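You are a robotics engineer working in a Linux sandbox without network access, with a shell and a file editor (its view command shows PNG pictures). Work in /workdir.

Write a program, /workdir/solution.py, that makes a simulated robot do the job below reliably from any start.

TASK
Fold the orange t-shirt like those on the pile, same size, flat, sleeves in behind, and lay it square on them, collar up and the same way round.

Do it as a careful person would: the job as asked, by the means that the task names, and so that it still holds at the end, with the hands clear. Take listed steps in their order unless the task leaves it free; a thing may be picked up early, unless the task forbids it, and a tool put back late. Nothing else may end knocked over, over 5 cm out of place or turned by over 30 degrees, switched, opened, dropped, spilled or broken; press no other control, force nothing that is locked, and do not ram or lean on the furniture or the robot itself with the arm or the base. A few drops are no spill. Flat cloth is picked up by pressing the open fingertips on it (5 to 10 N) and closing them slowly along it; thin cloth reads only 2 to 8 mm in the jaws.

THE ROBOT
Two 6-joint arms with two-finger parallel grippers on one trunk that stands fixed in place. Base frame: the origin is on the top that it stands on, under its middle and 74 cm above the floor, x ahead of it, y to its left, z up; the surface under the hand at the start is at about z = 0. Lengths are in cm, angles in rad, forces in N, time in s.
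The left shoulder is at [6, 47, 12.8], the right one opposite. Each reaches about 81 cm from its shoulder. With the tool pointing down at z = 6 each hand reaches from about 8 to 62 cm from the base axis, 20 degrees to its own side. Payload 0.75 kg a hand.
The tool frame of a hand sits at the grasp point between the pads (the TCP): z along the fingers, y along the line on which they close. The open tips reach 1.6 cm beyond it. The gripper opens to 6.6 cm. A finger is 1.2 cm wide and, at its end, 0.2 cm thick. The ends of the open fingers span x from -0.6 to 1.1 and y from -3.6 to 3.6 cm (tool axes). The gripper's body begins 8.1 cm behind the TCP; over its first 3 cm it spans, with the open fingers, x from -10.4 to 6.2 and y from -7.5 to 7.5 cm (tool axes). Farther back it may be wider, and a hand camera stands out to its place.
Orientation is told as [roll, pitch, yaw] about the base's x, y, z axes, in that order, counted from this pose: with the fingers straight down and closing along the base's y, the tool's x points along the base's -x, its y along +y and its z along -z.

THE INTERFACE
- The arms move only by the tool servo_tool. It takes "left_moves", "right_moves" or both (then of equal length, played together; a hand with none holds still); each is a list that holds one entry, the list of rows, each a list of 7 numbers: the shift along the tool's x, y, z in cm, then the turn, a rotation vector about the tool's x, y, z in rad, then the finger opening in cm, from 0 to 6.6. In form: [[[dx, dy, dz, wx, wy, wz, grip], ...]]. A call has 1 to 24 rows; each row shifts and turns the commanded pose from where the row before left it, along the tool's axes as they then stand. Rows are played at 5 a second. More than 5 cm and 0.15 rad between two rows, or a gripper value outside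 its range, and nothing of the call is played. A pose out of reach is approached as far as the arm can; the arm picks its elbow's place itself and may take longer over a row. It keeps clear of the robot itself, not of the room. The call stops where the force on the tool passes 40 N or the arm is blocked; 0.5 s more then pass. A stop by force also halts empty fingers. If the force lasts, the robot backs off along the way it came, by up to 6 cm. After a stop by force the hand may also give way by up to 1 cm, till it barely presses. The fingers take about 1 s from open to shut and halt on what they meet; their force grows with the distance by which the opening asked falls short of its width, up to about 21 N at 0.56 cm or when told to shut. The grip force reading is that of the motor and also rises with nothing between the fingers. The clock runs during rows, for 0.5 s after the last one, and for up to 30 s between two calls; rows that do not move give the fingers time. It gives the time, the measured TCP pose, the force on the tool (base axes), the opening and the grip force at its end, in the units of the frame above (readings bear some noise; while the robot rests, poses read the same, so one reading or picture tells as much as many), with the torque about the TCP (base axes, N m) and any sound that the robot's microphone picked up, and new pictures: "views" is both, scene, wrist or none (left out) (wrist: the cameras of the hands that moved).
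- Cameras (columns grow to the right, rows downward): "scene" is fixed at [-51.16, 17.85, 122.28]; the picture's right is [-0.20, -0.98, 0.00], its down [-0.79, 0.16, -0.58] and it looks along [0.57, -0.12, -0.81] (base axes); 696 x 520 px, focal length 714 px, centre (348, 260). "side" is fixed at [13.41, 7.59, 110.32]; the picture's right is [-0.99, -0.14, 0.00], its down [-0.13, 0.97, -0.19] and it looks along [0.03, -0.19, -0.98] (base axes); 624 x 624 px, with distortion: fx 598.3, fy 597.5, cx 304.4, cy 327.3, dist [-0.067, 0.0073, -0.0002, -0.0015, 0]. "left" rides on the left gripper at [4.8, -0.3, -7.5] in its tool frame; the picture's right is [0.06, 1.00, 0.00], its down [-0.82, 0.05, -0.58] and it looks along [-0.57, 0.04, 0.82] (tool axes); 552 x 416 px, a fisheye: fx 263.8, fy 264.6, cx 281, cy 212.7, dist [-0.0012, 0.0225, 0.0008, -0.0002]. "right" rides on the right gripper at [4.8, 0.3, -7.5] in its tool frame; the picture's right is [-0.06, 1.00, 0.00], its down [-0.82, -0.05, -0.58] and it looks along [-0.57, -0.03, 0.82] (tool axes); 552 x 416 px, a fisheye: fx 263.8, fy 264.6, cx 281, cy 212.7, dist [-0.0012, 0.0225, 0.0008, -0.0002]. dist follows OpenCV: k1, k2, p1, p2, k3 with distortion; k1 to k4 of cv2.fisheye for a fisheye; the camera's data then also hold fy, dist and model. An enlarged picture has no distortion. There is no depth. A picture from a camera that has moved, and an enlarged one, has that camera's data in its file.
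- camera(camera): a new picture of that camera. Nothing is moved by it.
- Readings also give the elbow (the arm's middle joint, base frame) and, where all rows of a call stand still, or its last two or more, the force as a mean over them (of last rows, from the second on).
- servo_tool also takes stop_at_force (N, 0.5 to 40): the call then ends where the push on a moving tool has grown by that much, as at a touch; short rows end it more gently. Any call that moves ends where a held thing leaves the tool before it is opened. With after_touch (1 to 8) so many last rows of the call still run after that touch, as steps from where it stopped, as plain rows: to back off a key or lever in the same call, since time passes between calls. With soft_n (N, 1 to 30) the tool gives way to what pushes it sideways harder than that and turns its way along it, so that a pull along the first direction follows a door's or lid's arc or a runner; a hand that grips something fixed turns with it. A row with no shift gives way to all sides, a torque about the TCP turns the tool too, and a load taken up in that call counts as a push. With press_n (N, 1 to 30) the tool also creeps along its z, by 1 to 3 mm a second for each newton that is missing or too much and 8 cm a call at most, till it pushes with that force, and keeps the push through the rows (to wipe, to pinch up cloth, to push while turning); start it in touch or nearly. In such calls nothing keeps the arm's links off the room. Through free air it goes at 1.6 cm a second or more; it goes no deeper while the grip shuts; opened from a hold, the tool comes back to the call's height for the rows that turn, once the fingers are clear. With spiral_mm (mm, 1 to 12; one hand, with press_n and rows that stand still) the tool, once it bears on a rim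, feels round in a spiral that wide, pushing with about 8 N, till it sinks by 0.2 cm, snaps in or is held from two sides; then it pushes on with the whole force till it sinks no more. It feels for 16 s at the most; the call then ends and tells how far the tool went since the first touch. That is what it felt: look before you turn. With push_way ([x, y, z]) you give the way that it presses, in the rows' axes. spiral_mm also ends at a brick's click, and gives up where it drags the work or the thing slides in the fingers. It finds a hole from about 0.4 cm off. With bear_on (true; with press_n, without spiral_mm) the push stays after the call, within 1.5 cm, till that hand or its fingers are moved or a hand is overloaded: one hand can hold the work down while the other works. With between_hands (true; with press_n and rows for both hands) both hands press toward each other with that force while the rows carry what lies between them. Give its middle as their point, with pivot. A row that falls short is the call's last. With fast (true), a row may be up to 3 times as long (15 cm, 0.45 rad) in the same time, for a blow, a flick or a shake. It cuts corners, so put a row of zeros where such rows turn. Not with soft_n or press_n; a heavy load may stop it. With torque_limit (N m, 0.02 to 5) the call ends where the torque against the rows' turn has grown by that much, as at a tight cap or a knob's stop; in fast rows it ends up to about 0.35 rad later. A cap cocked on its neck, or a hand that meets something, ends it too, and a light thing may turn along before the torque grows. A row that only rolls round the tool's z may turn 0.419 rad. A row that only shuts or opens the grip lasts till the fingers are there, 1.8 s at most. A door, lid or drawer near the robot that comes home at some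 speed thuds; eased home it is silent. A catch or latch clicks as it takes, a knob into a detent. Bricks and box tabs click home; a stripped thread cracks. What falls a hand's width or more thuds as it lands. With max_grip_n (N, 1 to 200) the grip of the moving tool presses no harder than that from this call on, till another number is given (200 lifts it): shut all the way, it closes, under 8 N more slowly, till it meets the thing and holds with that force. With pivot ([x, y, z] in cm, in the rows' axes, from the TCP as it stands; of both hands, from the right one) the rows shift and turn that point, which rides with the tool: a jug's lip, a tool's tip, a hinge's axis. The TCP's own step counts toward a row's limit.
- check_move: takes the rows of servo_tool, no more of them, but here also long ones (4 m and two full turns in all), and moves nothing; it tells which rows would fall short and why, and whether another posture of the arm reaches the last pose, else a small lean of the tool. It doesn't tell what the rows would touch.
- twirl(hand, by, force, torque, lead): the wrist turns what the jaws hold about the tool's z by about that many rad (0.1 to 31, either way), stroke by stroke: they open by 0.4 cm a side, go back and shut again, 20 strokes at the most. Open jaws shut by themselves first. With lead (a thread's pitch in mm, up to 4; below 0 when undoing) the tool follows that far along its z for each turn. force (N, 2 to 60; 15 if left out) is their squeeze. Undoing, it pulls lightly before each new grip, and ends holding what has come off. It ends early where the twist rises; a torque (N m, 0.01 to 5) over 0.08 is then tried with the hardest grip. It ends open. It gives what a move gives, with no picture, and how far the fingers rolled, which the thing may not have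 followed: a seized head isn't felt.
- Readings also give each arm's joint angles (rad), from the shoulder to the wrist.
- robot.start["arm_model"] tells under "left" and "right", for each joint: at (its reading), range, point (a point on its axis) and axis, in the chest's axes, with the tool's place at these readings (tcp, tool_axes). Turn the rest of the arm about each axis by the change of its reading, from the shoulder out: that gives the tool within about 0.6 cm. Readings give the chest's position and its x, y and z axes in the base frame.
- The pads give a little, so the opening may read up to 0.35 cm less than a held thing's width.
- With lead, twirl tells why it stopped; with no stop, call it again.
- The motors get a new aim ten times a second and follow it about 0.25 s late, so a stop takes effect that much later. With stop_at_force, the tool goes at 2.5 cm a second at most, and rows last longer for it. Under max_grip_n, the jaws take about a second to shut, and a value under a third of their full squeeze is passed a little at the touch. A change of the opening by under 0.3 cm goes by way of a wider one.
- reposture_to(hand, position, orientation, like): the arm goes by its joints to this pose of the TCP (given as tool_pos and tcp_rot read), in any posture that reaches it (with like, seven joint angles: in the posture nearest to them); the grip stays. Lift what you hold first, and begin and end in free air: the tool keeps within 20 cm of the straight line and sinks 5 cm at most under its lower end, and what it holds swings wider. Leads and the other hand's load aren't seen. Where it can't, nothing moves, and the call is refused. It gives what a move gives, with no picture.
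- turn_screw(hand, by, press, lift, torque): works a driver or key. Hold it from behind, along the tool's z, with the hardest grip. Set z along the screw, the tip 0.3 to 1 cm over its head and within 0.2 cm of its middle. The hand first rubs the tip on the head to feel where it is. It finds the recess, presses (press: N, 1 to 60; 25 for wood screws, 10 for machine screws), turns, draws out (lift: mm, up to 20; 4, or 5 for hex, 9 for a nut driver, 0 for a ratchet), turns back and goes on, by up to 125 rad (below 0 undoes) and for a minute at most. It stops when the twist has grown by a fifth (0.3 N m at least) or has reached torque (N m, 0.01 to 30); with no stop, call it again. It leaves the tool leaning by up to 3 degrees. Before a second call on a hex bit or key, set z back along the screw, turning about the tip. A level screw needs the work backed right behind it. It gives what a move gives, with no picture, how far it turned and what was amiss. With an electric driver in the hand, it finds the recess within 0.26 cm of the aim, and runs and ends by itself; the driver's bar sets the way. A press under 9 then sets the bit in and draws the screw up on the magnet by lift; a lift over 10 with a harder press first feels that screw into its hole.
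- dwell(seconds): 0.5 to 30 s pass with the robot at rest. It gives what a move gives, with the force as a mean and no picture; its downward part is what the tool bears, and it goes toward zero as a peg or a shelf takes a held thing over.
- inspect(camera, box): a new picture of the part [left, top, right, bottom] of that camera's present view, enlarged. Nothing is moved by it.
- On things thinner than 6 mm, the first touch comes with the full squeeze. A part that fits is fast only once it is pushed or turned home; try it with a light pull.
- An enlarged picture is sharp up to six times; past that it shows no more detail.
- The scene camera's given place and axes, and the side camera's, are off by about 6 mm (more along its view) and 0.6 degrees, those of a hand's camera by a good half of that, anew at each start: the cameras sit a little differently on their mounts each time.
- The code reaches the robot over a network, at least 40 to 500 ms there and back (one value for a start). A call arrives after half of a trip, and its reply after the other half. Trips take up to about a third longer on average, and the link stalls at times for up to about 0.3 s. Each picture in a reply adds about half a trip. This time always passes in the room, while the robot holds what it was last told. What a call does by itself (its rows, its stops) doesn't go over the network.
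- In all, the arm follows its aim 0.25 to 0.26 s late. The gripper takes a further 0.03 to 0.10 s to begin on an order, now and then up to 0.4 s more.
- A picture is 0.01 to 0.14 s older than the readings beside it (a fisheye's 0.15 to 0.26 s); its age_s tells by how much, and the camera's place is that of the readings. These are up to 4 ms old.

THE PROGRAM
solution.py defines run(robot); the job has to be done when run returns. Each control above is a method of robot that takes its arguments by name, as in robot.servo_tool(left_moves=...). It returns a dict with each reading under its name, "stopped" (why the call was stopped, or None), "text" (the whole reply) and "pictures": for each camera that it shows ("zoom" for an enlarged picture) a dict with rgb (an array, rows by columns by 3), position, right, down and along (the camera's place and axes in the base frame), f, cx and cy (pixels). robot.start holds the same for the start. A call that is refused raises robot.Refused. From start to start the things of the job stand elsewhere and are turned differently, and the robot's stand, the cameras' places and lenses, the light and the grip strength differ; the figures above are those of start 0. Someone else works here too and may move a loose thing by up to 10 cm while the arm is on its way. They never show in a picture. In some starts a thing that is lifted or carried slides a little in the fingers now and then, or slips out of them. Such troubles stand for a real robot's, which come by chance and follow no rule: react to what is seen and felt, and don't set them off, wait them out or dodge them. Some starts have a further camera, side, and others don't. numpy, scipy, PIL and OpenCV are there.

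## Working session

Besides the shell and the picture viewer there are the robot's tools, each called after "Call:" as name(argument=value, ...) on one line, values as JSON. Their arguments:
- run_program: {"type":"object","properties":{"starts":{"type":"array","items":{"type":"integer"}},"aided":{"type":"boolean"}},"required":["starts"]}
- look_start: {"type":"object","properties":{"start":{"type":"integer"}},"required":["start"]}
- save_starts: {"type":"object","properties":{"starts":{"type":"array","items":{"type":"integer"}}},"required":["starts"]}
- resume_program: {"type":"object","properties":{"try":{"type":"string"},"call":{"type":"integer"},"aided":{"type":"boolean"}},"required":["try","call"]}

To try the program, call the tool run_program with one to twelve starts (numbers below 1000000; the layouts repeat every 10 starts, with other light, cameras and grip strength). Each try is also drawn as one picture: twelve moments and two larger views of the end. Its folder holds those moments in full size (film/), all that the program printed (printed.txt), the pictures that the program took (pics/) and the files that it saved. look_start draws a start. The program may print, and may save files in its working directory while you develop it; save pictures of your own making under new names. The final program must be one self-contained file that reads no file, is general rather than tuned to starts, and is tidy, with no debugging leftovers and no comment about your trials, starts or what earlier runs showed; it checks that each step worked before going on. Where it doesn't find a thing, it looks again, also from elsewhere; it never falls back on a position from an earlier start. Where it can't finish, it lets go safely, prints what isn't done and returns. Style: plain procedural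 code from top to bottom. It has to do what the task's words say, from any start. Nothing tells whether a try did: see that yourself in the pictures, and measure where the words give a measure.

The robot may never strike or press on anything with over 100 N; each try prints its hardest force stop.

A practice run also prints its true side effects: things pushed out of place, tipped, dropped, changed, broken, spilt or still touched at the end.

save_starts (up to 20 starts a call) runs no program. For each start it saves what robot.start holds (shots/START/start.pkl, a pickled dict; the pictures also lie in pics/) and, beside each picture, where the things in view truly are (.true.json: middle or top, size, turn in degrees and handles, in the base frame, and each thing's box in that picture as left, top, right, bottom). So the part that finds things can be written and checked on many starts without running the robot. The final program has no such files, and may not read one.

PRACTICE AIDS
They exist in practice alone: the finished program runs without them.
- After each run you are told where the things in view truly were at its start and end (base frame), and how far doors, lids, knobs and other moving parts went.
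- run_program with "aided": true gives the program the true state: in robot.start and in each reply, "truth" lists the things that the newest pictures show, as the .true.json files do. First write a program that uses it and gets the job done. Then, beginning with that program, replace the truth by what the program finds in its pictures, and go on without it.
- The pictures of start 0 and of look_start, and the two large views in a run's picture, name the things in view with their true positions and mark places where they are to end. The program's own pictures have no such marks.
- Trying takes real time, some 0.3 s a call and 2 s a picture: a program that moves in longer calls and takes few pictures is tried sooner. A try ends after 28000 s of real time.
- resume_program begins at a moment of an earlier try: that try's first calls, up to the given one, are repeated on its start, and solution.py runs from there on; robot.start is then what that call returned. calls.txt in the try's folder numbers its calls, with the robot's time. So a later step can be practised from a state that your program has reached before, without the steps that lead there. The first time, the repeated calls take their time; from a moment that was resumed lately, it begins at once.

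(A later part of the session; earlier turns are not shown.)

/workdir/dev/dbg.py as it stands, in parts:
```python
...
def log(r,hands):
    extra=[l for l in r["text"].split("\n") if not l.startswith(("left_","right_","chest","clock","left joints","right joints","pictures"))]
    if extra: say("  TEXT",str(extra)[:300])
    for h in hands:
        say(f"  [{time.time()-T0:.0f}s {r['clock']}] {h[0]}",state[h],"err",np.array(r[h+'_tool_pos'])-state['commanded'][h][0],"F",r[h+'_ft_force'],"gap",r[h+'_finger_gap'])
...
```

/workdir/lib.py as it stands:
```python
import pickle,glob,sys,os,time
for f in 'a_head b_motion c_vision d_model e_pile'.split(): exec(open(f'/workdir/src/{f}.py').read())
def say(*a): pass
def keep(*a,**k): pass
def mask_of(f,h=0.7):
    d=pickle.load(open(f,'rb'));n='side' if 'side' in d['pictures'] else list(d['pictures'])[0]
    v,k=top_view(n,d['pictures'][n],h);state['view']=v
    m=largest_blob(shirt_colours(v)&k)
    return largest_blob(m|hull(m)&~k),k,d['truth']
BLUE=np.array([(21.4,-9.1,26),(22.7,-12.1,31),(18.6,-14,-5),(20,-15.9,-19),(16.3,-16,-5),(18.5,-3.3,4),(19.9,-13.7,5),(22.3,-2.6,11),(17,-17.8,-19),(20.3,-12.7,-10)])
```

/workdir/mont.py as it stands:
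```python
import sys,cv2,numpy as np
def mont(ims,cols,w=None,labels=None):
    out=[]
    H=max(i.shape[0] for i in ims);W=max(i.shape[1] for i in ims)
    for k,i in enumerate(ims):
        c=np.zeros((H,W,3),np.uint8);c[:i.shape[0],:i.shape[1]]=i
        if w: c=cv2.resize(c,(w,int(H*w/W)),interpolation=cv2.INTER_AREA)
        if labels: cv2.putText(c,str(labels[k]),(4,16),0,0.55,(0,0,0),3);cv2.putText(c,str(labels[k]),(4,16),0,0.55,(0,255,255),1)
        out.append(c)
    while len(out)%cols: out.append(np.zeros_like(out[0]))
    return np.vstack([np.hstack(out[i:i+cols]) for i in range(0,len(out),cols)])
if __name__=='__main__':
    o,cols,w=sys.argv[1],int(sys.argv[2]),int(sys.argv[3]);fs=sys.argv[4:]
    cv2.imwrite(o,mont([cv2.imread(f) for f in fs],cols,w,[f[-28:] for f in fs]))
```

Call:
run_program(starts=[110,111,122,123,114,115,116,117,118,119,120,121], aided=true)

```text
start 110: the program ran to its end; ended at 375 s after 158 calls; force stops 0; side effects: none; picture: runs/017_start110/film.png
truly, at the start (base frame, cm): orange t-shirt middle [11.1, 21.4, 2.6], its own corners (two of the hem, then the upper outer ends) [[12.9, 20.7, 0.1], [9.5, 26.5, 0.1], [7.3, 30.1, 0.5], [17.8, 14.1, 0.1]], the middle of its top edge [11.1, 32.9, 0.1], 24% lying open; wool dryer ball middle [51.4, -43.0, 3.3], turned -94.0 degrees
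truly, at the end (base frame, cm): orange t-shirt middle [33.5, 10.8, 1.9], its own corners (two of the hem, then the upper outer ends) [[45.3, 28.2, 0.2], [47.5, -2.4, 0.5], [31.1, -13.1, 4.8], [31.6, 30.8, 0.6]], the middle of its top edge [37.4, 8.3, 0.6], 50% lying open; shirt basket middle [25.4, 72.0, 3.8], turned 0.0 degrees; wool dryer ball middle [51.4, -43.0, 3.3], turned -94.0 degrees; folded blue t-shirt middle [21.4, -9.1, 3.1], turned -64.0 degrees; wool dryer ball middle [50.4, 73.0, 3.3], turned -93.0 degrees; folded teal t-shirt middle [22.1, -8.6, 1.0], turned -66.0 degrees

start 111: the program ran to its end; ended at 323 s after 139 calls; force stops 1, the hardest at 57 N; side effects: none; picture: runs/017_start111/film.png
truly, at the start (base frame, cm): orange t-shirt middle [11.1, 21.4, 2.6], its own corners (two of the hem, then the upper outer ends) [[12.9, 20.7, 0.1], [9.5, 26.5, 0.1], [7.3, 30.1, 0.5], [17.8, 14.1, 0.1]], the middle of its top edge [11.1, 32.9, 0.1], 24% lying open; wool dryer ball middle [51.4, -43.0, 3.3], turned -94.0 degrees; folded blue t-shirt middle [22.7, -12.1, 3.1], turned -59.0 degrees; folded teal t-shirt middle [23.3, -11.6, 1.0], turned -62.0 degrees; shirt basket middle [25.4, 72.0, 3.8], turned 0.0 degrees
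truly, at the end (base frame, cm): orange t-shirt middle [35.0, 7.5, 1.8], its own corners (two of the hem, then the upper outer ends) [[46.6, 26.7, 1.0], [53.2, -2.4, 0.2], [32.9, -12.9, 4.3], [32.6, 26.0, 0.1]], the middle of its top edge [33.6, 1.6, 2.0], 58% lying open; shirt basket middle [25.4, 72.0, 3.8], turned 0.0 degrees; wool dryer ball middle [51.4, -43.0, 3.3], turned -94.0 degrees; folded blue t-shirt middle [22.7, -12.1, 3.1], turned -59.0 degrees; folded teal t-shirt middle [23.3, -11.6, 1.0], turned -62.0 degrees; wool dryer ball middle [50.4, 73.0, 3.3], turned -93.0 degrees

start 122: the program ran to its end; ended at 289 s after 130 calls; force stops 0; side effects: none; picture: runs/017_start122/film.png
truly, at the start (base frame, cm): orange t-shirt middle [11.1, 21.4, 2.6], its own corners (two of the hem, then the upper outer ends) [[12.9, 20.7, 0.1], [9.5, 26.5, 0.1], [7.3, 30.1, 0.5], [17.8, 14.1, 0.1]], the middle of its top edge [11.1, 32.9, 0.1], 24% lying open; wool dryer ball middle [51.4, -43.0, 3.3], turned -94.0 degrees; shirt basket middle [25.4, 72.0, 3.8], turned 0.0 degrees; folded blue t-shirt middle [18.6, -14.0, 3.1], turned -95.0 degrees; folded teal t-shirt middle [19.6, -14.2, 1.0], turned -98.0 degrees
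truly, at the end (base frame, cm): orange t-shirt middle [34.2, 9.1, 1.4], its own corners (two of the hem, then the upper outer ends) [[45.0, -2.5, 0.2], [30.3, -15.2, 3.4], [49.9, 6.1, 1.3], [34.8, 30.8, 1.0]], the middle of its top edge [34.0, 25.9, 1.3], 47% lying open; shirt basket middle [25.4, 72.0, 3.8], turned 0.0 degrees; wool dryer ball middle [51.4, -43.0, 3.3], turned -94.0 degrees; folded blue t-shirt middle [18.6, -14.0, 3.1], turned -95.0 degrees; folded teal t-shirt middle [19.6, -14.2, 1.0], turned -98.0 degrees; wool dryer ball middle [50.4, 73.0, 3.3], turned -93.0 degrees
The orange shirt lies folded on the pile.

start 123: the program ran to its end; ended at 262 s after 120 calls; force stops 0; side effects: none; picture: runs/017_start123/film.png
truly, at the start (base frame, cm): orange t-shirt middle [11.1, 21.4, 2.6], its own corners (two of the hem, then the upper outer ends) [[12.9, 20.7, 0.1], [9.5, 26.5, 0.1], [7.3, 30.1, 0.5], [17.8, 14.1, 0.1]], the middle of its top edge [11.1, 32.9, 0.1], 24% lying open; wool dryer ball middle [51.4, -43.0, 3.3], turned -94.0 degrees; folded blue t-shirt middle [20.0, -15.9, 3.1], turned -109.0 degrees; folded teal t-shirt middle [20.9, -15.7, 1.0], turned -111.0 degrees
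truly, at the end (base frame, cm): orange t-shirt middle [32.6, 10.0, 1.3], its own corners (two of the hem, then the upper outer ends) [[43.6, 28.3, 0.2], [47.4, 0.8, 0.2], [30.8, -15.1, 5.0], [34.9, 28.5, 0.1]], the middle of its top edge [34.8, 6.6, 0.6], 50% lying open; shirt basket middle [25.4, 72.0, 3.8], turned 0.0 degrees; wool dryer ball middle [51.4, -43.0, 3.3], turned -94.0 degrees; folded blue t-shirt middle [20.0, -15.9, 3.1], turned -109.0 degrees; folded teal t-shirt middle [20.9, -15.7, 1.0], turned -111.0 degrees; wool dryer ball middle [50.4, 73.0, 3.3], turned -93.0 degrees

start 114: the program ran to its end; ended at 348 s after 161 calls; force stops 1, the hardest at 40 N; side effects: none; picture: runs/017_start114/film.png
truly, at the start (base frame, cm): orange t-shirt middle [11.1, 21.4, 2.6], its own corners (two of the hem, then the upper outer ends) [[12.9, 20.7, 0.1], [9.5, 26.5, 0.1], [7.3, 30.1, 0.5], [17.8, 14.1, 0.1]], the middle of its top edge [11.1, 32.9, 0.1], 24% lying open; wool dryer ball middle [51.4, -43.0, 3.3], turned -94.0 degrees; folded blue t-shirt middle [16.3, -16.0, 3.1], turned -95.0 degrees; folded teal t-shirt middle [17.3, -16.2, 1.0], turned -98.0 degrees
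truly, at the end (base frame, cm): orange t-shirt middle [46.8, -13.0, 3.6], its own corners (two of the hem, then the upper outer ends) [[41.1, -7.0, 0.5], [47.1, -18.0, 0.2], [43.4, -19.2, 7.3], [53.4, -18.2, 0.4]], the middle of its top edge [47.4, -20.3, 1.3], 14% lying open; shirt basket middle [25.4, 72.0, 3.8], turned 0.0 degrees; wool dryer ball middle [51.4, -43.0, 3.3], turned -94.0 degrees; folded blue t-shirt middle [16.3, -16.0, 3.1], turned -95.0 degrees; folded teal t-shirt middle [17.3, -16.2, 1.0], turned -98.0 degrees; wool dryer ball middle [50.4, 73.0, 3.3], turned -93.0 degrees
Not done: the orange shirt does not lie neatly folded on the pile, because a hand could not reach its place.

start 115: the program ran to its end; ended at 297 s after 120 calls; force stops 0; side effects: none; picture: runs/017_start115/film.png
truly, at the start (base frame, cm): orange t-shirt middle [11.1, 21.4, 2.6], its own corners (two of the hem, then the upper outer ends) [[12.9, 20.7, 0.1], [9.5, 26.5, 0.1], [7.3, 30.1, 0.5], [17.8, 14.1, 0.1]], the middle of its top edge [11.1, 32.9, 0.1], 24% lying open; wool dryer ball middle [51.4, -43.0, 3.3], turned -94.0 degrees; shirt basket middle [25.4, 72.0, 3.8], turned 0.0 degrees; wool dryer ball middle [50.4, 73.0, 3.3], turned -93.0 degrees
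truly, at the end (base frame, cm): orange t-shirt middle [34.5, 9.2, 1.3], its own corners (two of the hem, then the upper outer ends) [[45.4, 25.8, 0.2], [47.1, -3.7, 0.2], [33.3, -14.9, 0.3], [28.8, 30.5, 0.1]], the middle of its top edge [35.1, 6.7, 0.6], 46% lying open; shirt basket middle [25.4, 72.0, 3.8], turned 0.0 degrees; wool dryer ball middle [51.4, -43.0, 3.3], turned -94.0 degrees; wool dryer ball middle [50.4, 73.0, 3.3], turned -93.0 degrees; folded blue t-shirt middle [18.8, -3.5, 3.1], turned -85.0 degrees; folded teal t-shirt middle [20.0, -2.8, 1.0], turned -88.0 degrees

start 116: the program ran to its end; ended at 306 s after 139 calls; force stops 0; side effects: none; picture: runs/017_start116/film.png
truly, at the start (base frame, cm): orange t-shirt middle [11.1, 21.4, 2.6], its own corners (two of the hem, then the upper outer ends) [[12.9, 20.7, 0.1], [9.5, 26.5, 0.1], [7.3, 30.1, 0.5], [17.7, 14.1, 0.1]], the middle of its top edge [11.0, 32.9, 0.1], 24% lying open; folded blue t-shirt middle [19.9, -13.6, 3.1], turned -85.0 degrees; folded teal t-shirt middle [21.2, -12.9, 1.0], turned -88.0 degrees; shirt basket middle [25.4, 72.0, 3.8], turned 0.0 degrees
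truly, at the end (base frame, cm): orange t-shirt middle [46.9, -14.9, 2.9], its own corners (two of the hem, then the upper outer ends) [[42.1, -20.5, 2.3], [47.3, -10.9, 7.9], [49.5, -6.5, 0.1], [47.0, -21.1, 0.1]], the middle of its top edge [50.9, -16.3, 0.1], 18% lying open; shirt basket middle [25.4, 72.0, 3.8], turned 0.0 degrees; wool dryer ball middle [51.4, -43.0, 3.3], turned -94.0 degrees; folded blue t-shirt middle [19.9, -13.7, 3.1], turned -85.0 degrees; folded teal t-shirt middle [21.2, -12.9, 1.0], turned -88.0 degrees
Not done: the orange shirt does not lie neatly folded on the pile, because a hand could not reach its place.

start 117: the program ran to its end; ended at 264 s after 117 calls; force stops 0; side effects: none; picture: runs/017_start117/film.png
truly, at the start (base frame, cm): orange t-shirt middle [11.1, 21.4, 2.6], its own corners (two of the hem, then the upper outer ends) [[12.9, 20.7, 0.1], [9.5, 26.5, 0.1], [7.3, 30.1, 0.5], [17.8, 14.1, 0.1]], the middle of its top edge [11.1, 32.9, 0.1], 24% lying open; wool dryer ball middle [51.4, -43.0, 3.3], turned -94.0 degrees
truly, at the end (base frame, cm): orange t-shirt middle [35.3, 7.1, 2.2], its own corners (two of the hem, then the upper outer ends) [[50.9, 25.4, 0.2], [53.6, -6.1, 0.7], [29.6, -15.5, 0.7], [31.9, 28.6, 0.1]], the middle of its top edge [34.9, 5.0, 2.0], 60% lying open; shirt basket middle [25.4, 72.0, 3.8], turned 0.0 degrees; wool dryer ball middle [51.4, -43.0, 3.3], turned -94.0 degrees; wool dryer ball middle [50.4, 73.0, 3.3], turned -93.0 degrees; folded blue t-shirt middle [22.1, -2.6, 3.1], turned -80.0 degrees

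start 118: the program ran to its end; ended at 314 s after 135 calls; force stops 0; side effects: none; picture: runs/017_start118/film.png
truly, at the start (base frame, cm): orange t-shirt middle [11.1, 21.4, 2.6], its own corners (two of the hem, then the upper outer ends) [[12.9, 20.7, 0.1], [9.5, 26.5, 0.1], [7.3, 30.1, 0.5], [17.8, 14.1, 0.1]], the middle of its top edge [11.1, 32.9, 0.1], 24% lying open; wool dryer ball middle [51.4, -43.0, 3.3], turned -94.0 degrees; folded blue t-shirt middle [17.0, -17.8, 3.1], turned -109.0 degrees; shirt basket middle [25.4, 72.0, 3.8], turned 0.0 degrees; folded teal t-shirt middle [17.9, -17.6, 1.0], turned -111.0 degrees; wool dryer ball middle [50.4, 73.0, 3.3], turned -93.0 degrees
truly, at the end (base frame, cm): orange t-shirt middle [35.6, 9.0, 1.1], its own corners (two of the hem, then the upper outer ends) [[51.4, 20.4, 0.4], [52.0, -10.7, 0.2], [32.1, -9.4, 0.1], [30.3, 20.4, 1.3]], the middle of its top edge [30.7, 14.7, 0.6], 59% lying open; shirt basket middle [25.4, 72.0, 3.8], turned 0.0 degrees; wool dryer ball middle [51.4, -43.0, 3.3], turned -94.0 degrees; folded blue t-shirt middle [17.0, -17.8, 3.1], turned -109.0 degrees; folded teal t-shirt middle [17.9, -17.6, 1.0], turned -111.0 degrees; wool dryer ball middle [50.4, 73.0, 3.3], turned -93.0 degrees
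The orange shirt lies folded on the pile.

start 119: the program ran to its end; ended at 374 s after 164 calls; force stops 0; side effects: none; picture: runs/017_start119/film.png
truly, at the start (base frame, cm): orange t-shirt middle [11.1, 21.4, 2.6], its own corners (two of the hem, then the upper outer ends) [[12.9, 20.7, 0.1], [9.5, 26.5, 0.1], [7.3, 30.1, 0.5], [17.8, 14.1, 0.1]], the middle of its top edge [11.1, 32.9, 0.1], 24% lying open; wool dryer ball middle [51.4, -43.0, 3.3], turned -94.0 degrees; shirt basket middle [25.4, 72.0, 3.8], turned 0.0 degrees; wool dryer ball middle [50.4, 73.0, 3.3], turned -93.0 degrees; folded blue t-shirt middle [20.3, -12.7, 3.1], turned -100.0 degrees; folded teal t-shirt middle [21.3, -12.9, 1.0], turned -103.0 degrees
truly, at the end (base frame, cm): orange t-shirt middle [32.8, 9.9, 1.6], its own corners (two of the hem, then the upper outer ends) [[43.5, 28.7, 0.2], [47.8, -0.4, 0.2], [31.9, -14.0, 4.8], [33.9, 28.3, 0.3]], the middle of its top edge [37.3, 7.8, 0.6], 51% lying open; shirt basket middle [25.4, 72.0, 3.8], turned 0.0 degrees; wool dryer ball middle [51.4, -43.0, 3.3], turned -94.0 degrees; folded blue t-shirt middle [20.2, -12.7, 3.1], turned -101.0 degrees; folded teal t-shirt middle [21.3, -12.9, 1.0], turned -103.0 degrees; wool dryer ball middle [50.4, 73.0, 3.3], turned -93.0 degrees
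The orange shirt lies folded on the pile.

start 120: the program ran to its end; ended at 301 s after 142 calls; force stops 0; side effects: none; picture: runs/017_start120/film.png
truly, at the start (base frame, cm): orange t-shirt middle [11.1, 21.4, 2.6], its own corners (two of the hem, then the upper outer ends) [[12.9, 20.7, 0.1], [9.5, 26.5, 0.1], [7.3, 30.1, 0.5], [17.8, 14.1, 0.1]], the middle of its top edge [11.1, 32.9, 0.1], 24% lying open; wool dryer ball middle [51.4, -43.0, 3.3], turned -94.0 degrees
truly, at the end (base frame, cm): orange t-shirt middle [32.6, 10.3, 1.9], its own corners (two of the hem, then the upper outer ends) [[44.3, 26.7, 0.9], [42.0, -4.1, 0.2], [29.5, -10.0, 4.3], [28.3, 30.2, 1.1]], the middle of its top edge [36.8, 9.5, 0.8], 44% lying open; shirt basket middle [25.4, 72.0, 3.8], turned 0.0 degrees; wool dryer ball middle [51.4, -43.0, 3.3], turned -94.0 degrees; folded blue t-shirt middle [21.3, -11.2, 3.1], turned -72.0 degrees; wool dryer ball middle [50.4, 73.0, 3.3], turned -93.0 degrees; folded teal t-shirt middle [22.1, -9.7, 1.0], turned -72.0 degrees

start 121: the program ran to its end; ended at 348 s after 138 calls; force stops 1, the hardest at 49 N; side effects: none; picture: runs/017_start121/film.png
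truly, at the start (base frame, cm): orange t-shirt middle [11.1, 21.4, 2.6], its own corners (two of the hem, then the upper outer ends) [[12.9, 20.7, 0.1], [9.5, 26.5, 0.1], [7.3, 30.1, 0.5], [17.8, 14.1, 0.1]], the middle of its top edge [11.1, 32.9, 0.1], 24% lying open; wool dryer ball middle [51.4, -43.0, 3.3], turned -94.0 degrees; folded blue t-shirt middle [22.7, -12.1, 3.1], turned -59.0 degrees; folded teal t-shirt middle [23.3, -11.6, 1.0], turned -62.0 degrees
truly, at the end (base frame, cm): orange t-shirt middle [34.4, 10.4, 1.7], its own corners (two of the hem, then the upper outer ends) [[47.7, 31.1, 1.2], [50.7, 1.8, 0.1], [29.0, -14.2, 5.3], [33.6, 28.5, 0.1]], the middle of its top edge [33.1, 5.0, 0.6], 61% lying open; shirt basket middle [25.4, 72.0, 3.8], turned 0.0 degrees; wool dryer ball middle [51.4, -43.0, 3.3], turned -94.0 degrees; folded blue t-shirt middle [22.7, -12.1, 3.1], turned -59.0 degrees; folded teal t-shirt middle [23.3, -11.6, 1.0], turned -62.0 degrees; wool dryer ball middle [50.4, 73.0, 3.3], turned -93.0 degrees
```

```bash
cd /workdir && cp -r src old/src_017 && cat > sm.sh <<'E'
for d in runs/$1_start*; do echo "== ${d:14}"; grep -h "^SETBACK\|^slope\|^half\|^end\|^shake\|^strip\|passed its\|leant\|out of reach" $d/log.txt | sed 's/Traceback.*//;s/\^\^.*//;s/^strip \[.*\]/strip/;s/(the readings.*//' | cut -c1-${2:-130} | tr '\n' ';' ; echo; done
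E
bash sm.sh 017; python hv.py 017 | cut -c1-220
```

```text
== 110
shake ['left'] True;strip -0.6 0.2;slope 2.6;slope 2.2;slope -1.3;half [45.5, 12.6, -21.2] 23.2 19.7 fill 82.4;end [0.3, 0.6] -6.5 22.3 21.3 fill 85.9 edges [[0.6, 1.2], [0.1, 1.2]];SETBACK the fold came loose on the way to the pile ;shake ['left'] False;  TEXT ["right hand out of reach, approached as far as the arm can: row 19 (row 19: the arm can't take that pose from this posture;  TEXT ["right hand out of reach, approached as far as the arm can: row 1 (row 1: the arm can't take that pose from this posture; ;  TEXT ["right hand out of reach, approached as far as the arm can: row 1 (row 1: the arm can't take that pose from this posture; ;SETBACK a hand could not reach its place ):;  TEXT ["right hand out of reach, approached as far as the arm can: row 1 (row 1: the arm can't take that pose from this posture; ;  TEXT ["right hand out of reach, approached as far as the arm can: row 1 (row 1: the arm can't take that pose from this posture; ;  TEXT ["right hand out of reach, approached as far as the arm can: row 1 (row 1: the arm can't take that pose from this posture; ;  TEXT ["right hand out of reach, approached as far as the arm can: row 1 (row 1: the arm can't take that pose from this posture; ;  TEXT ["right hand out of reach, approached as far as the arm can: row 1 (row 1: the arm can't take that pose from this posture; ;shake ['right'] False;
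== 111
shake ['left'] True;strip -2.2 -1.3;  TEXT ['stops so far: 1, the hardest at 57 N', 'stopped in row 2 (left hand): the force on the tool passed its limit at 57 N ;SETBACK stopped in row 2 (left hand): the force on the tool passed its limit at 57 N ;<run_path>.Setback: stopped in row 2 (left hand): the force on the tool passed its limit at 57 N ;shake ['left'] False;  TEXT ["right hand out of reach, approached as far as the arm can: row 19 (row 19: the arm can't take that pose from this posture;  TEXT ["right hand out of reach, approached as far as the arm can: row 1 (row 1: the arm can't take that pose from this posture; ;  TEXT ["right hand out of reach, approached as far as the arm can: row 1 (row 1: the arm can't take that pose from this posture; ;SETBACK a hand could not reach its place ):;  TEXT ["right hand out of reach, approached as far as the arm can: row 1 (row 1: the arm can't take that pose from this posture; ;shake ['left'] False;
== 114
shake ['left'] True;strip 0.7 2.0;slope -4.1;slope -5.0;slope -6.1;half [42.7, 2.8, -27.4] 23.2 22.0 fill 78.0;SETBACK the shirt did not fold in half neatly ;shake ['left'] False;SETBACK the shirt did not open out on its front ;  TEXT ['stops so far: 1, the hardest at 40 N', 'stopped in row 3 (left hand): the force on the tool passed its limit at 40 N ;SETBACK stopped in row 3 (left hand): the force on the tool passed its limit at 40 N ;<run_path>.Setback: stopped in row 3 (left hand): the force on the tool passed its limit at 40 N ;shake ['left'] False;  TEXT ["right hand out of reach, approached as far as the arm can: row 19 (row 19: the arm can't take that pose from this posture;  TEXT ["right hand out of reach, approached as far as the arm can: row 1 (row 1: the arm can't take that pose from this posture; ;  TEXT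 ["right hand out of reach, approached as far as the arm can: row 1 (row 1: the arm can't take that pose from this posture; ;SETBACK a hand could not reach its place ):;  TEXT ["right hand out of reach, approached as far as the arm can: row 1 (row 1: the arm can't take that pose from this posture; ;  TEXT ["right hand out of reach, approached as far as the arm can: row 1 (row 1: the arm can't take that pose from this posture; ;
== 115
shake ['left'] True;strip -1.2 -0.6;slope 0.5;slope -0.4;slope 0.4;half [46.3, 12.5, -21.8] 23.5 23.1 fill 85.4;SETBACK the shirt did not fold in half neatly ;shake ['left'] False;  TEXT ["right hand out of reach, approached as far as the arm can: row 18 (row 18: the arm can't take that pose from this posture;
== 116
shake ['left'] True;strip -0.5 -0.0;slope -5.1;slope -2.1;slope -3.0;half [45.8, 8.0, -22.9] 23.7 20.5 fill 86.4;end [0.2, 0.4] -7.1 23.8 21.8 fill 88.8 edges [[1.1, 1.3], [0.6, 2.0]];SETBACK the fold came loose on the way to the pile ;shake ['left'] False;  TEXT ["right hand out of reach, approached as far as the arm can: row 20 (row 20: the arm can't take that pose from this posture;  TEXT ["right hand out of reach, approached as far as the arm can: row 1 (row 1: the arm can't take that pose from this posture; ;  TEXT ["right hand out of reach, approached as far as the arm can: row 1 (row 1: the arm can't take that pose from this posture; ;SETBACK a hand could not reach its place ):;  TEXT ["right hand out of reach, approached as far as the arm can: row 1 (row 1: the arm can't take that pose from this posture; ;
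== 117
shake ['left'] True;  TEXT ["left hand out of reach, approached as far as the arm can: row 8 (row 8: the arm can't take that pose from this posture; s;strip 0.5 1.1;  TEXT ["left hand out of reach, approached as far as the arm can: row 1 (row 1: the arm would meet the robot's body; short by 0.3;  TEXT ["left hand out of reach, approached as far as the arm can: row 2 (row 2: the arm would meet the robot's body; short by 1.5;  TEXT ["left hand out of reach, approached as far as the arm can: row 1 (row 1: the arm would meet the robot's body; short by 1.5;SETBACK a hand could not reach its place ;shake ['left'] False;
== 118
shake ['left'] True;strip -2.3 -1.7;slope -1.6;slope -0.2;slope -1.9;half [43.6, 3.4, -26.6] 22.1 19.3 fill 83.8;end [-0.4, 0.9] -2.9 22.5 19.9 fill 85.4 edges [[-0.1, 1.2], [0.5, -0.2]];SETBACK forced ;shake ['left'] False;
== 119
shake ['left'] True;strip 0.6 0.7;slope -1.0;slope -2.2;slope -3.2;half [44.7, 9.1, -20.2] 23.5 20.0 fill 87.6;end [-0.2, -0.3] -4.9 22.3 21.2 fill 89.0 edges [[-0.2, 0.6], [0.1, 1.9]];SETBACK forced ;shake ['left'] False;  TEXT ["right hand out of reach, approached as far as the arm can: row 20 (row 20: the arm can't take that pose from this posture;  TEXT ["right hand out of reach, approached as far as the arm can: row 1 (row 1: the arm can't take that pose from this posture; ;  TEXT ["right hand out of reach, approached as far as the arm can: row 1 (row 1: the arm can't take that pose from this posture; ;SETBACK a hand could not reach its place ):;  TEXT ["right hand out of reach, approached as far as the arm can: row 1 (row 1: the arm can't take that pose from this posture; ;  TEXT ["right hand out of reach, approached as far as the arm can: row 1 (row 1: the arm can't take that pose from this posture; ;  TEXT ["right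 hand out of reach, approached as far as the arm can: row 1 (row 1: the arm can't take that pose from this posture; ;  TEXT ["right hand out of reach, approached as far as the arm can: row 1 (row 1: the arm can't take that pose from this posture; ;shake ['right'] False;
== 120
shake ['left'] True;strip -0.5 0.1;slope -1.8;slope -3.2;slope -2.9;half [46.1, 11.6, -21.5] 23.7 20.7 fill 81.4;end [0.4, 0.7] -4.3 23.2 22.2 fill 87.3 edges [[0.9, 2.1], [0.2, 1.2]];SETBACK the fold came loose on the way to the pile ;shake ['left'] False;
== 121
shake ['left'] True;  TEXT ['left hand out of reach, approached as far as the arm can: row 8 (row 8: joint 5 at its end (1 is at the shoulder); short ;strip 1.1 2.1;  TEXT ['stops so far: 1, the hardest at 49 N', 'stopped in row 2 (left hand): the force on the tool passed its limit at 49 N ;SETBACK stopped in row 2 (left hand): the force on the tool passed its limit at 49 N ;<run_path>.Setback: stopped in row 2 (left hand): the force on the tool passed its limit at 49 N ;shake ['left'] False;SETBACK the shirt did not open out on its front ;shake ['left'] True;
== 122
shake ['left'] True;strip 0.6 1.0;slope -4.6;slope -2.8;slope 0.0;half [43.9, 4.8, -34.9] 23.6 20.2 fill 89.1;end [-0.1, 0.0] -8.1 23.0 19.9 fill 90.1 edges [[0.5, 0.6], [0.7, 1.4]];SETBACK forced ;shake ['left'] False;  TEXT ["right hand out of reach, approached as far as the arm can: row 19 (row 19: the arm can't take that pose from this posture;  TEXT ["right hand out of reach, approached as far as the arm can: row 1 (row 1: the arm can't take that pose from this posture; ;
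== 123
shake ['left'] True;strip -0.5 0.3;slope 0.4;slope 2.0;slope -2.5;half [42.3, 2.5, -27.7] 22.6 23.5 fill 80.1;SETBACK the shirt did not fold in half neatly ;shake ['left'] False;
017 110 hovers 1 [18.4, -6.5] [17.4, 5.3] top 22.0 [0.4, 0.6] [1.2, -1.4] crease 24.3 ang -1 W [19.3 19.3 18.4] mid [ 1.  -0.1 -0.8] neck -1.3 -1.7
017 114 hovers 1 [17.6, -6.1] [18.0, 5.4] top 21.5 [0.2, 0.4] [0.0, -0.2] crease 25.0 ang -6 W [19.1 19.6 21.1] mid [0.7 0.2 0.1] neck 0.9 0.0
017 115 hovers 1 [16.8, -7.1] [15.1, 5.8] top 20.5 [-0.2, -0.6] [-0.8, -0.2] crease 23.7 ang 0 W [22.  22.3 23. ] mid [0.9 1.1 0.5] neck -0.8 1.0
017 116 hovers 1 [18.5, -6.5] [17.7, 5.4] top 21.7 [0.4, -1.2] [0.2, -1.6] crease 25.2 ang -3 W [20.4 19.5 18.9] mid [ 0.5  0.1 -0.1] neck -0.0 0.7
017 118 hovers 1 [17.1, -6.3] [16.7, 5.2] top 21.7 [-0.6, -1.6] [-0.4, 0.0] crease 24.1 ang -2 W [17.8 18.5 19.2] mid [ 0.4 -0.4 -0.9] neck -1.8 -1.3
017 119 hovers 1 [17.0, -7.3] [17.2, 6.1] top 21.3 [-0.6, 0.4] [0.0, -0.6] crease 24.6 ang -4 W [19.7 19.7 19.7] mid [ 0.4 -0.3 -1. ] neck 0.8 2.2
017 120 hovers 1 [18.1, -6.2] [17.6, 5.2] top 22.0 [0.4, -0.2] [1.6, -2.6] crease 25.5 ang -3 W [20.  20.4 18.5] mid [ 0.7  0.5 -0. ] neck -0.7 -0.7
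017 122 hovers 1 [17.4, -6.5] [17.4, 4.8] top 21.2 [-0.2, 0.2] [-0.4, 0.4] crease 24.0 ang 0 W [19.9 20.  19.9] mid [0.5 0.3 0.1] neck 0.4 0.3
017 123 hovers 1 [17.8, -7.0] [16.9, 6.0] top 21.7 [-0.8, 0.0] [-1.4, 1.6] crease 24.0 ang -2 W [19.3 22.1 20.6] mid [0.6 1.4 0.5] neck -0.0 0.0
```

View /workdir/v/a.png

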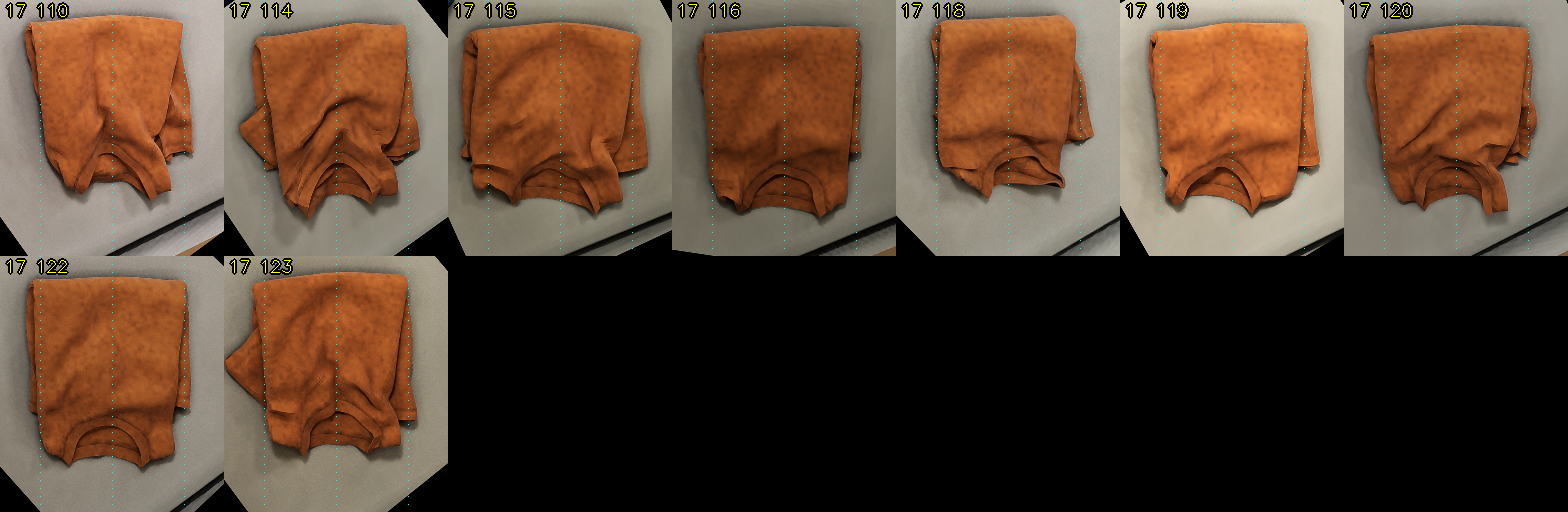

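```bash
cd /workdir && cat ends.py | head -30; python ends.py 017; cp v/a.png v/b.png; cat rep.sh; python sv.py 6 6 $(ls runs/017_start*/s*_zstrip.pkl) 
```

```text
from lib import *
import sv
for f in sorted(glob.glob(f'runs/{sys.argv[1]}_start*/s*_end.pkl')):
    m,k,t=mask_of(f,5.7);L=open(os.path.dirname(f)+'/log.txt').read();kk='#'+os.path.basename(f)[1:3]
    goal=np.array(eval(re.findall(r'^pile (\[.*?\])',L[:L.index(kk)],re.M)[-1]))
    fr,l,w=box_around(m,goal[2]);P=within(GRID[m],fr);lo,hi=np.quantile(P,[.1,.9],axis=0)
    out=np.r_[P.max(0)-hi-(hi-lo)/8,lo-(hi-lo)/8-P.min(0)]
    tips=np.array([farthest(m,fr,(1,.1*s),lambda x,y:s*y>1.5) for s in(1,-1)]);notch=tips[:,0].mean()-top_edge(m,fr,tips[:,1].mean())
    print(f[5:8],f[14:-8],np.round([l,w,100*area(m)/l/w],1),'ang',round(fr[2]-goal[2]),'out',np.round(out,1),'tips',np.round(tips[:,1],1),'notch',round(notch,1),'neck',np.round(within(t['neck'][:2],fr),1) if t else None)
017 110/s27_held [20.3 21.1 78.3] ang -11 out [1.1 2.7 1.1 0.5] tips [ 3.4 -6.8] notch 1.3 neck [ 9.6 -1.4]
017 110/s29 [22.3 21.3 86. ] ang -7 out [1.5 1.6 0.4 0.4] tips [ 3.3 -7.1] notch 1.3 neck [10.3 -1.6]
017 116/s32_held [22.  21.4 84.1] ang -8 out [0.7 1.8 1.  0.7] tips [ 4.5 -6.5] notch -0.0 neck [10.3 -1.8]
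017 116/s34 [23.8 21.8 89.9] ang -7 out [1.  1.2 0.4 0.3] tips [ 3.8 -6.8] notch -0.1 neck [10.9 -2.3]
017 118/s28_held [20.4 19.2 84.6] ang -4 out [0.9 1.5 0.6 0.5] tips [ 5.4 -3.9] notch 1.6 neck [9.2 0.6]
017 118/s30 [22.5 19.9 85.4] ang -3 out [0.9 1.1 0.6 0.9] tips [ 6.  -3.7] notch 1.6 neck [10.3  0.9]
017 119/s27_held [20.1 20.9 81.3] ang -3 out [1.2 1.7 0.6 1. ] tips [ 1.8 -8.2] notch 1.3 neck [ 7.8 -3. ]
017 119/s29 [22.3 21.2 88.8] ang -5 out [1.2 0.9 0.5 0.3] tips [ 2.1 -7.8] notch 1.4 neck [ 9.1 -2.8]
017 120/s29_held [21.4 20.3 85.2] ang -5 out [1.  1.6 0.4 0.3] tips [ 4.4 -5.1] notch 1.3 neck [ 9.6 -0.7]
017 120/s31 [23.2 22.2 87.3] ang -4 out [1.4 1.2 0.4 0.4] tips [ 3.3 -6.3] notch 1.4 neck [10.3 -1.9]
017 122/s27_held [20.4 18.8 92.3] ang -8 out [0.8 0.6 0.3 0.2] tips [ 3.5 -5.4] notch 1.0 neck [ 9.3 -0.7]
017 122/s29 [23.  19.9 90.1] ang -8 out [0.9 0.8 0.7 0.2] tips [ 3.4 -5.7] notch 1.1 neck [10.5 -1.1]
#!/bin/bash
R=$1
BOX="(-25,25,-13,13)" python3 sv.py 12 6 runs/${R}_start*/s*_zstrip.pkl && BOX="(-30,2,-14,14)" OUT=v/b.png python3 sv.py 10 6.7 runs/${R}_start*/s*_zhalf.pkl;  BOX="(-16,16,-15,15)" OUT=v/c.png python3 sv.py 6 10 runs/${R}_start*/s*_zend.pkl; python3 -c "
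import cv2,numpy as np
a,b=cv2.imread('v/a.png'),cv2.imread('v/b.png');w=max(a.shape[1],b.shape[1]);cv2.imwrite('v/a.png',np.vstack([np.pad(x,((0,0),(0,w-x.shape[1]),(0,0))) for x in (a,b)]))"
```

View /workdir/v/b.png

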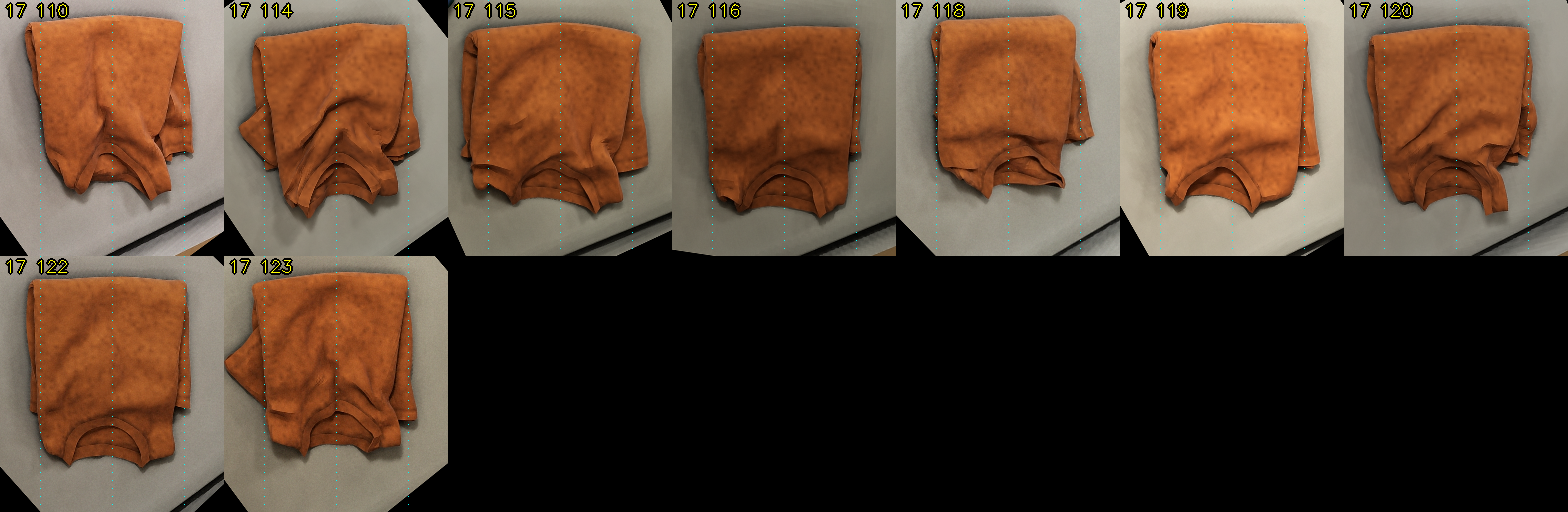

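View /workdir/v/a.png

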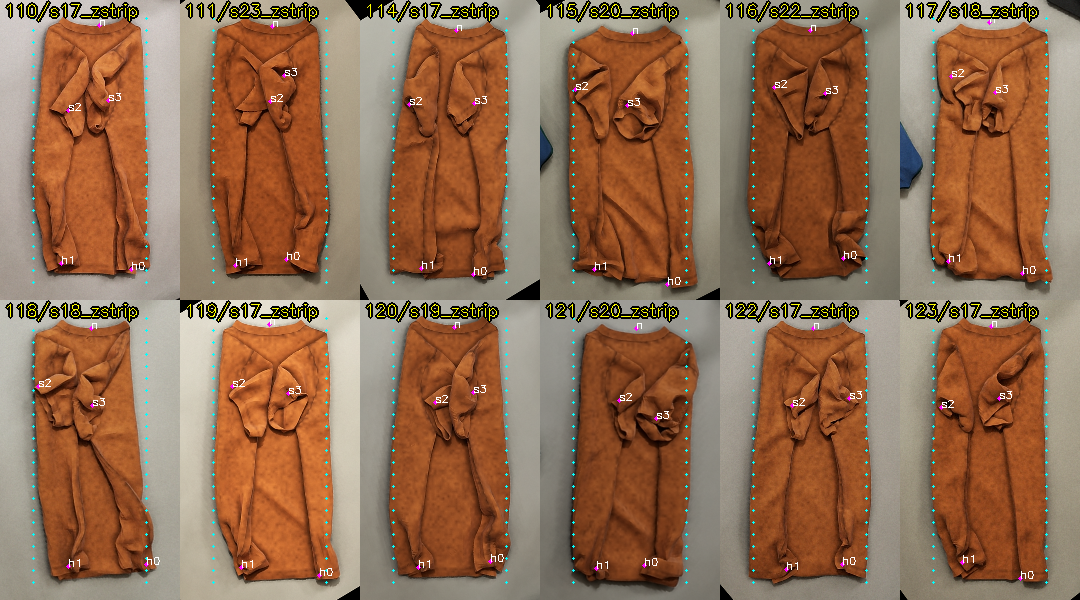

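```bash
cd /workdir && BOX="(-16,16,-15,15)" OUT=v/c.png python3 sv.py 6 9 runs/017_start*/s*_zend.pkl; for n in 111 121; do grep -B7 -A2 "TEXT.*passed its" runs/017_start$n/log.txt | cut -c1-150; done;  grep -B4 -A2 "TEXT.*robot's body" runs/017_start117/log.txt | cut -c1-150 | head -9; grep -B3 -A1 "TEXT.*passed its" runs/017_start114/log.txt | cut -c1-150;  grep -h -B1 -A2 "TEXT.*row 8" runs/017_start{117,121}/log.txt | cut -c1-200; grep -B1 -A1 "TEXT.*posture" runs/017_start110/log.txt | cut -c1-220 | head -12
```

```text
  [1388s 167.2] l [17.1, 31.0, 4.9, 80.0, -1.0, -5.9, 6.6] err [0.3, 0.2, -0.4] F [1.2, 0.6, 3.4] gap 6.6
  [1388s 167.2] r [12.9, 16.9, 4.9, 83.9, 3.6, 33.8, 6.6] err [0.2, -0.3, -1.4] F [-0.1, 0.0, 2.2] gap 6.4
#24 hover [[50.7, 12.0, 2.0], [48.1, 3.9, 1.8], [25.5, 20.5, 1.4], [22.7, 24.5, 2.7]] [14.4, 26.0, 0.2] 4.0
shift left [-0.4, -0.2] mismatch 0.8 of 113.5
shift right [0.4, -1.2] mismatch 2.3 of 117.9
  [1396s 168.7] l [16.9, 30.7, 0.3, 80.0, -1.0, -5.9, 5.8] err [0.5, -0.0, -0.1] F [-1.6, 3.7, 16.6] gap 5.8
  [1396s 168.7] r [13.3, 15.9, -0.3, 83.9, 3.6, 33.8, 5.8] err [-0.0, 0.4, 0.7] F [-0.5, -0.7, 11.9] gap 5.8
  TEXT ['stops so far: 1, the hardest at 57 N', 'stopped in row 2 (left hand): the force on the tool passed its limit at 57 N (the readings are from a
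  [1411s 169.8] l [16.9, 30.7, -0.1, 80.0, -1.0, -5.9, 2.9] err [0.3, -0.1, 0.3] F [0.6, 0.1, 2.2] gap 5.2
  [1411s 169.8] r [13.3, 15.9, -0.5, 83.9, 3.6, 33.8, 2.9] err [0.9, 0.5, 0.9] F [2.8, 6.8, -0.6] gap 2.9
  [1679s 170.4] l [15.9, 27.8, 4.9, 72.8, -1.8, -5.7, 6.6] err [0.4, 0.0, -0.4] F [1.8, 0.3, 3.3] gap 6.4
  [1679s 170.4] r [10.5, 14.8, 4.9, 85.4, 2.7, 33.9, 6.6] err [0.6, -0.4, -1.5] F [-0.2, -1.4, 2.9] gap 6.6
#21 hover [[49.5, 12.5, 2.5], [48.1, 4.7, 1.7], [21.7, 14.9, 2.7], [26.1, 20.3, 2.3]] [10.7, 20.5, 0.2] 4.3
shift left [-1.4, 1.4] mismatch 1.1 of 113.2
shift right [0.2, 0.0] mismatch 1.4 of 118.8
  [1686s 172.5] l [14.5, 29.0, 0.3, 72.8, -1.8, -5.7, 5.8] err [0.5, -0.1, -0.1] F [0.2, 1.8, 12.5] gap 5.8
  [1686s 172.5] r [11.1, 14.0, -0.3, 85.4, 2.7, 33.9, 5.8] err [0.4, 0.4, 0.7] F [-0.3, -2.3, 12.1] gap 5.8
  TEXT ['stops so far: 1, the hardest at 49 N', 'stopped in row 2 (left hand): the force on the tool passed its limit at 49 N (the readings are from a
  [1700s 174.2] l [14.5, 29.0, -0.1, 72.8, -1.8, -5.7, 2.9] err [0.3, -0.3, 0.4] F [-3.8, 0.0, 4.9] gap 5.1
  [1700s 174.2] r [11.1, 14.0, -0.5, 85.4, 2.7, 33.9, 2.9] err [1.7, 0.4, 0.9] F [-0.3, -1.9, 1.7] gap 2.9
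  [1435s 149.6] r [12.1, 20.7, 4.9, 84.0, 3.6, 33.8, 6.6] err [0.5, -0.2, -1.4] F [0.9, 2.5, 3.7] gap 6.6
#19 hover [[53.4, 18.7, 1.2], [47.8, 7.6, 0.6], [18.5, 17.6, 3.2], [23.4, 23.8, 4.3]] [12.0, 26.5, 0.2] 4.3
shift left [-1.2, 0.4] mismatch 1.0 of 113.7
shift right [-1.4, 1.0] mismatch 3.3 of 117.0
  TEXT ["left hand out of reach, approached as far as the arm can: row 1 (row 1: the arm would meet the robot's body; short by 0.3 cm and 0.0 rad)"]
  [1443s 151.2] l [16.0, 33.7, 2.6, 84.2, -0.6, -6.0, 5.8] err [0.2, -0.0, 0.1] F [-0.3, -1.6, 3.1] gap 5.8
  [1443s 151.2] r [11.6, 20.5, 2.6, 84.0, 3.6, 33.8, 5.8] err [0.9, -0.3, -1.2] F [0.4, 2.8, 4.8] gap 5.8
  TEXT ["left hand out of reach, approached as far as the arm can: row 2 (row 2: the arm would meet the robot's body; short by 1.5 cm and 0.0 rad)"]
  [1453s 152.2] l [16.0, 33.7, 1.1, 84.2, -0.6, -6.0, 5.8] err [0.1, 0.0, 1.4] F [2.2, 0.3, 3.3] gap 5.8
shift left [0.2, -0.6] mismatch 2.0 of 114.8
  [2660s 279.3] l [30.6, 31.4, 0.2, -107.2, 0.0, 0.0, 5.0] err [0.3, -0.1, -0.2] F [1.4, 0.1, 3.3] gap 5.0
  [2668s 280.2] l [30.6, 31.4, -0.2, -107.2, 0.0, 0.0, 5.0] err [0.3, -0.1, 0.2] F [-2.5, 2.4, 18.3] gap 4.9
  TEXT ['stops so far: 1, the hardest at 40 N', 'stopped in row 3 (left hand): the force on the tool passed its limit at 40 N (the readings are from a
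  [2683s 281.9] l [30.6, 31.4, -0.5, -107.2, 0.0, 0.0, 0.0] err [0.3, -0.1, 0.5] F [0.3, 0.1, 0.9] gap 0.5
span 29
  TEXT ["left hand out of reach, approached as far as the arm can: row 8 (row 8: the arm can't take that pose from this posture; short by 0.6 cm and 0.017 rad)"]
  [994s 86.1] l [16.2, 48.9, 46.0, 66.0, 0.0, -0.0, 0.0] err [0.4, -0.1, -0.4] F [0.9, 0.8, 4.4] gap 0.3
  [994s 86.1] r [4.4, 22.4, 46.0, 66.0, 0.0, -0.0, 0.0] err [-0.0, 0.3, -2.0] F [0.4, 0.7, 3.2] gap 0.3
--
span 29
  TEXT ['left hand out of reach, approached as far as the arm can: row 8 (row 8: joint 5 at its end (1 is at the shoulder); short by 0.6 cm and 0.017 rad)']
  [1196s 100.0] l [13.2, 39.5, 46.0, 70.0, 0.0, -0.0, 0.0] err [0.3, -0.1, -0.1] F [0.0, -0.5, 3.4] gap 0.3
  [1196s 100.0] r [3.3, 12.2, 46.0, 70.0, 0.0, -0.0, 0.0] err [0.1, 0.6, -2.5] F [2.1, -9.1, -5.5] gap 0.3
  [2327s 269.4] l [27.0, 54.0, 26.0, 18.4, 0.0, 0.0, 3.5] err [0.1, -0.2, -1.3] F [-0.2, 0.1, -3.4] gap 3.5
  TEXT ["right hand out of reach, approached as far as the arm can: row 19 (row 19: the arm can't take that pose from this posture; short by 0.6 cm and 0.07 rad)"]
  [2392s 274.1] r [44.0, 11.9, 49.4, 48.7, 3.1, 1.9, 0.0] err [-0.4, 0.1, -1.8] F [0.0, -10.5, 0.0] gap 0.2
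  TEXT ["right hand out of reach, approached as far as the arm can: row 1 (row 1: the arm can't take that pose from this posture; short by 0.5 cm and 0.087 rad)"]
  [2405s 275.4] r [43.8, 12.5, 48.7, 49.4, 1.5, 1.0, 0.0] err [-0.0, -0.5, -1.0] F [-0.2, -6.9, 2.1] gap 0.2
  TEXT ["right hand out of reach, approached as far as the arm can: row 1 (row 1: the arm can't take that pose from this posture; short by 1.3 cm and 0.122 rad)"]
  [2413s 276.4] r [44.0, 13.0, 50.0, 50.0, 0.0, 0.0, 0.0] err [-0.2, -0.9, -2.2] F [-0.5, -9.1, 3.1] gap 0.2
--
  [2432s 279.4] l [27.0, 54.0, 26.0, 18.4, 0.0, 0.0, 3.5] err [0.2, -0.1, -0.6] F [4.6, 1.0, 3.4] gap 3.5
  TEXT ["right hand out of reach, approached as far as the arm can: row 1 (row 1: the arm can't take that pose from this posture; short by 1.4 cm and 0.122 rad)"]
  [2438s 280.5] r [44.0, 11.0, 47.6, 49.5, 0.0, 0.0, 0.0] err [-0.1, 1.1, -0.1] F [-1.2, -2.9, 1.3] gap 0.2
  TEXT ["right hand out of reach, approached as far as the arm can: row 1 (row 1: the arm can't take that pose from this posture; short by 1.4 cm and 0.105 rad)"]
```

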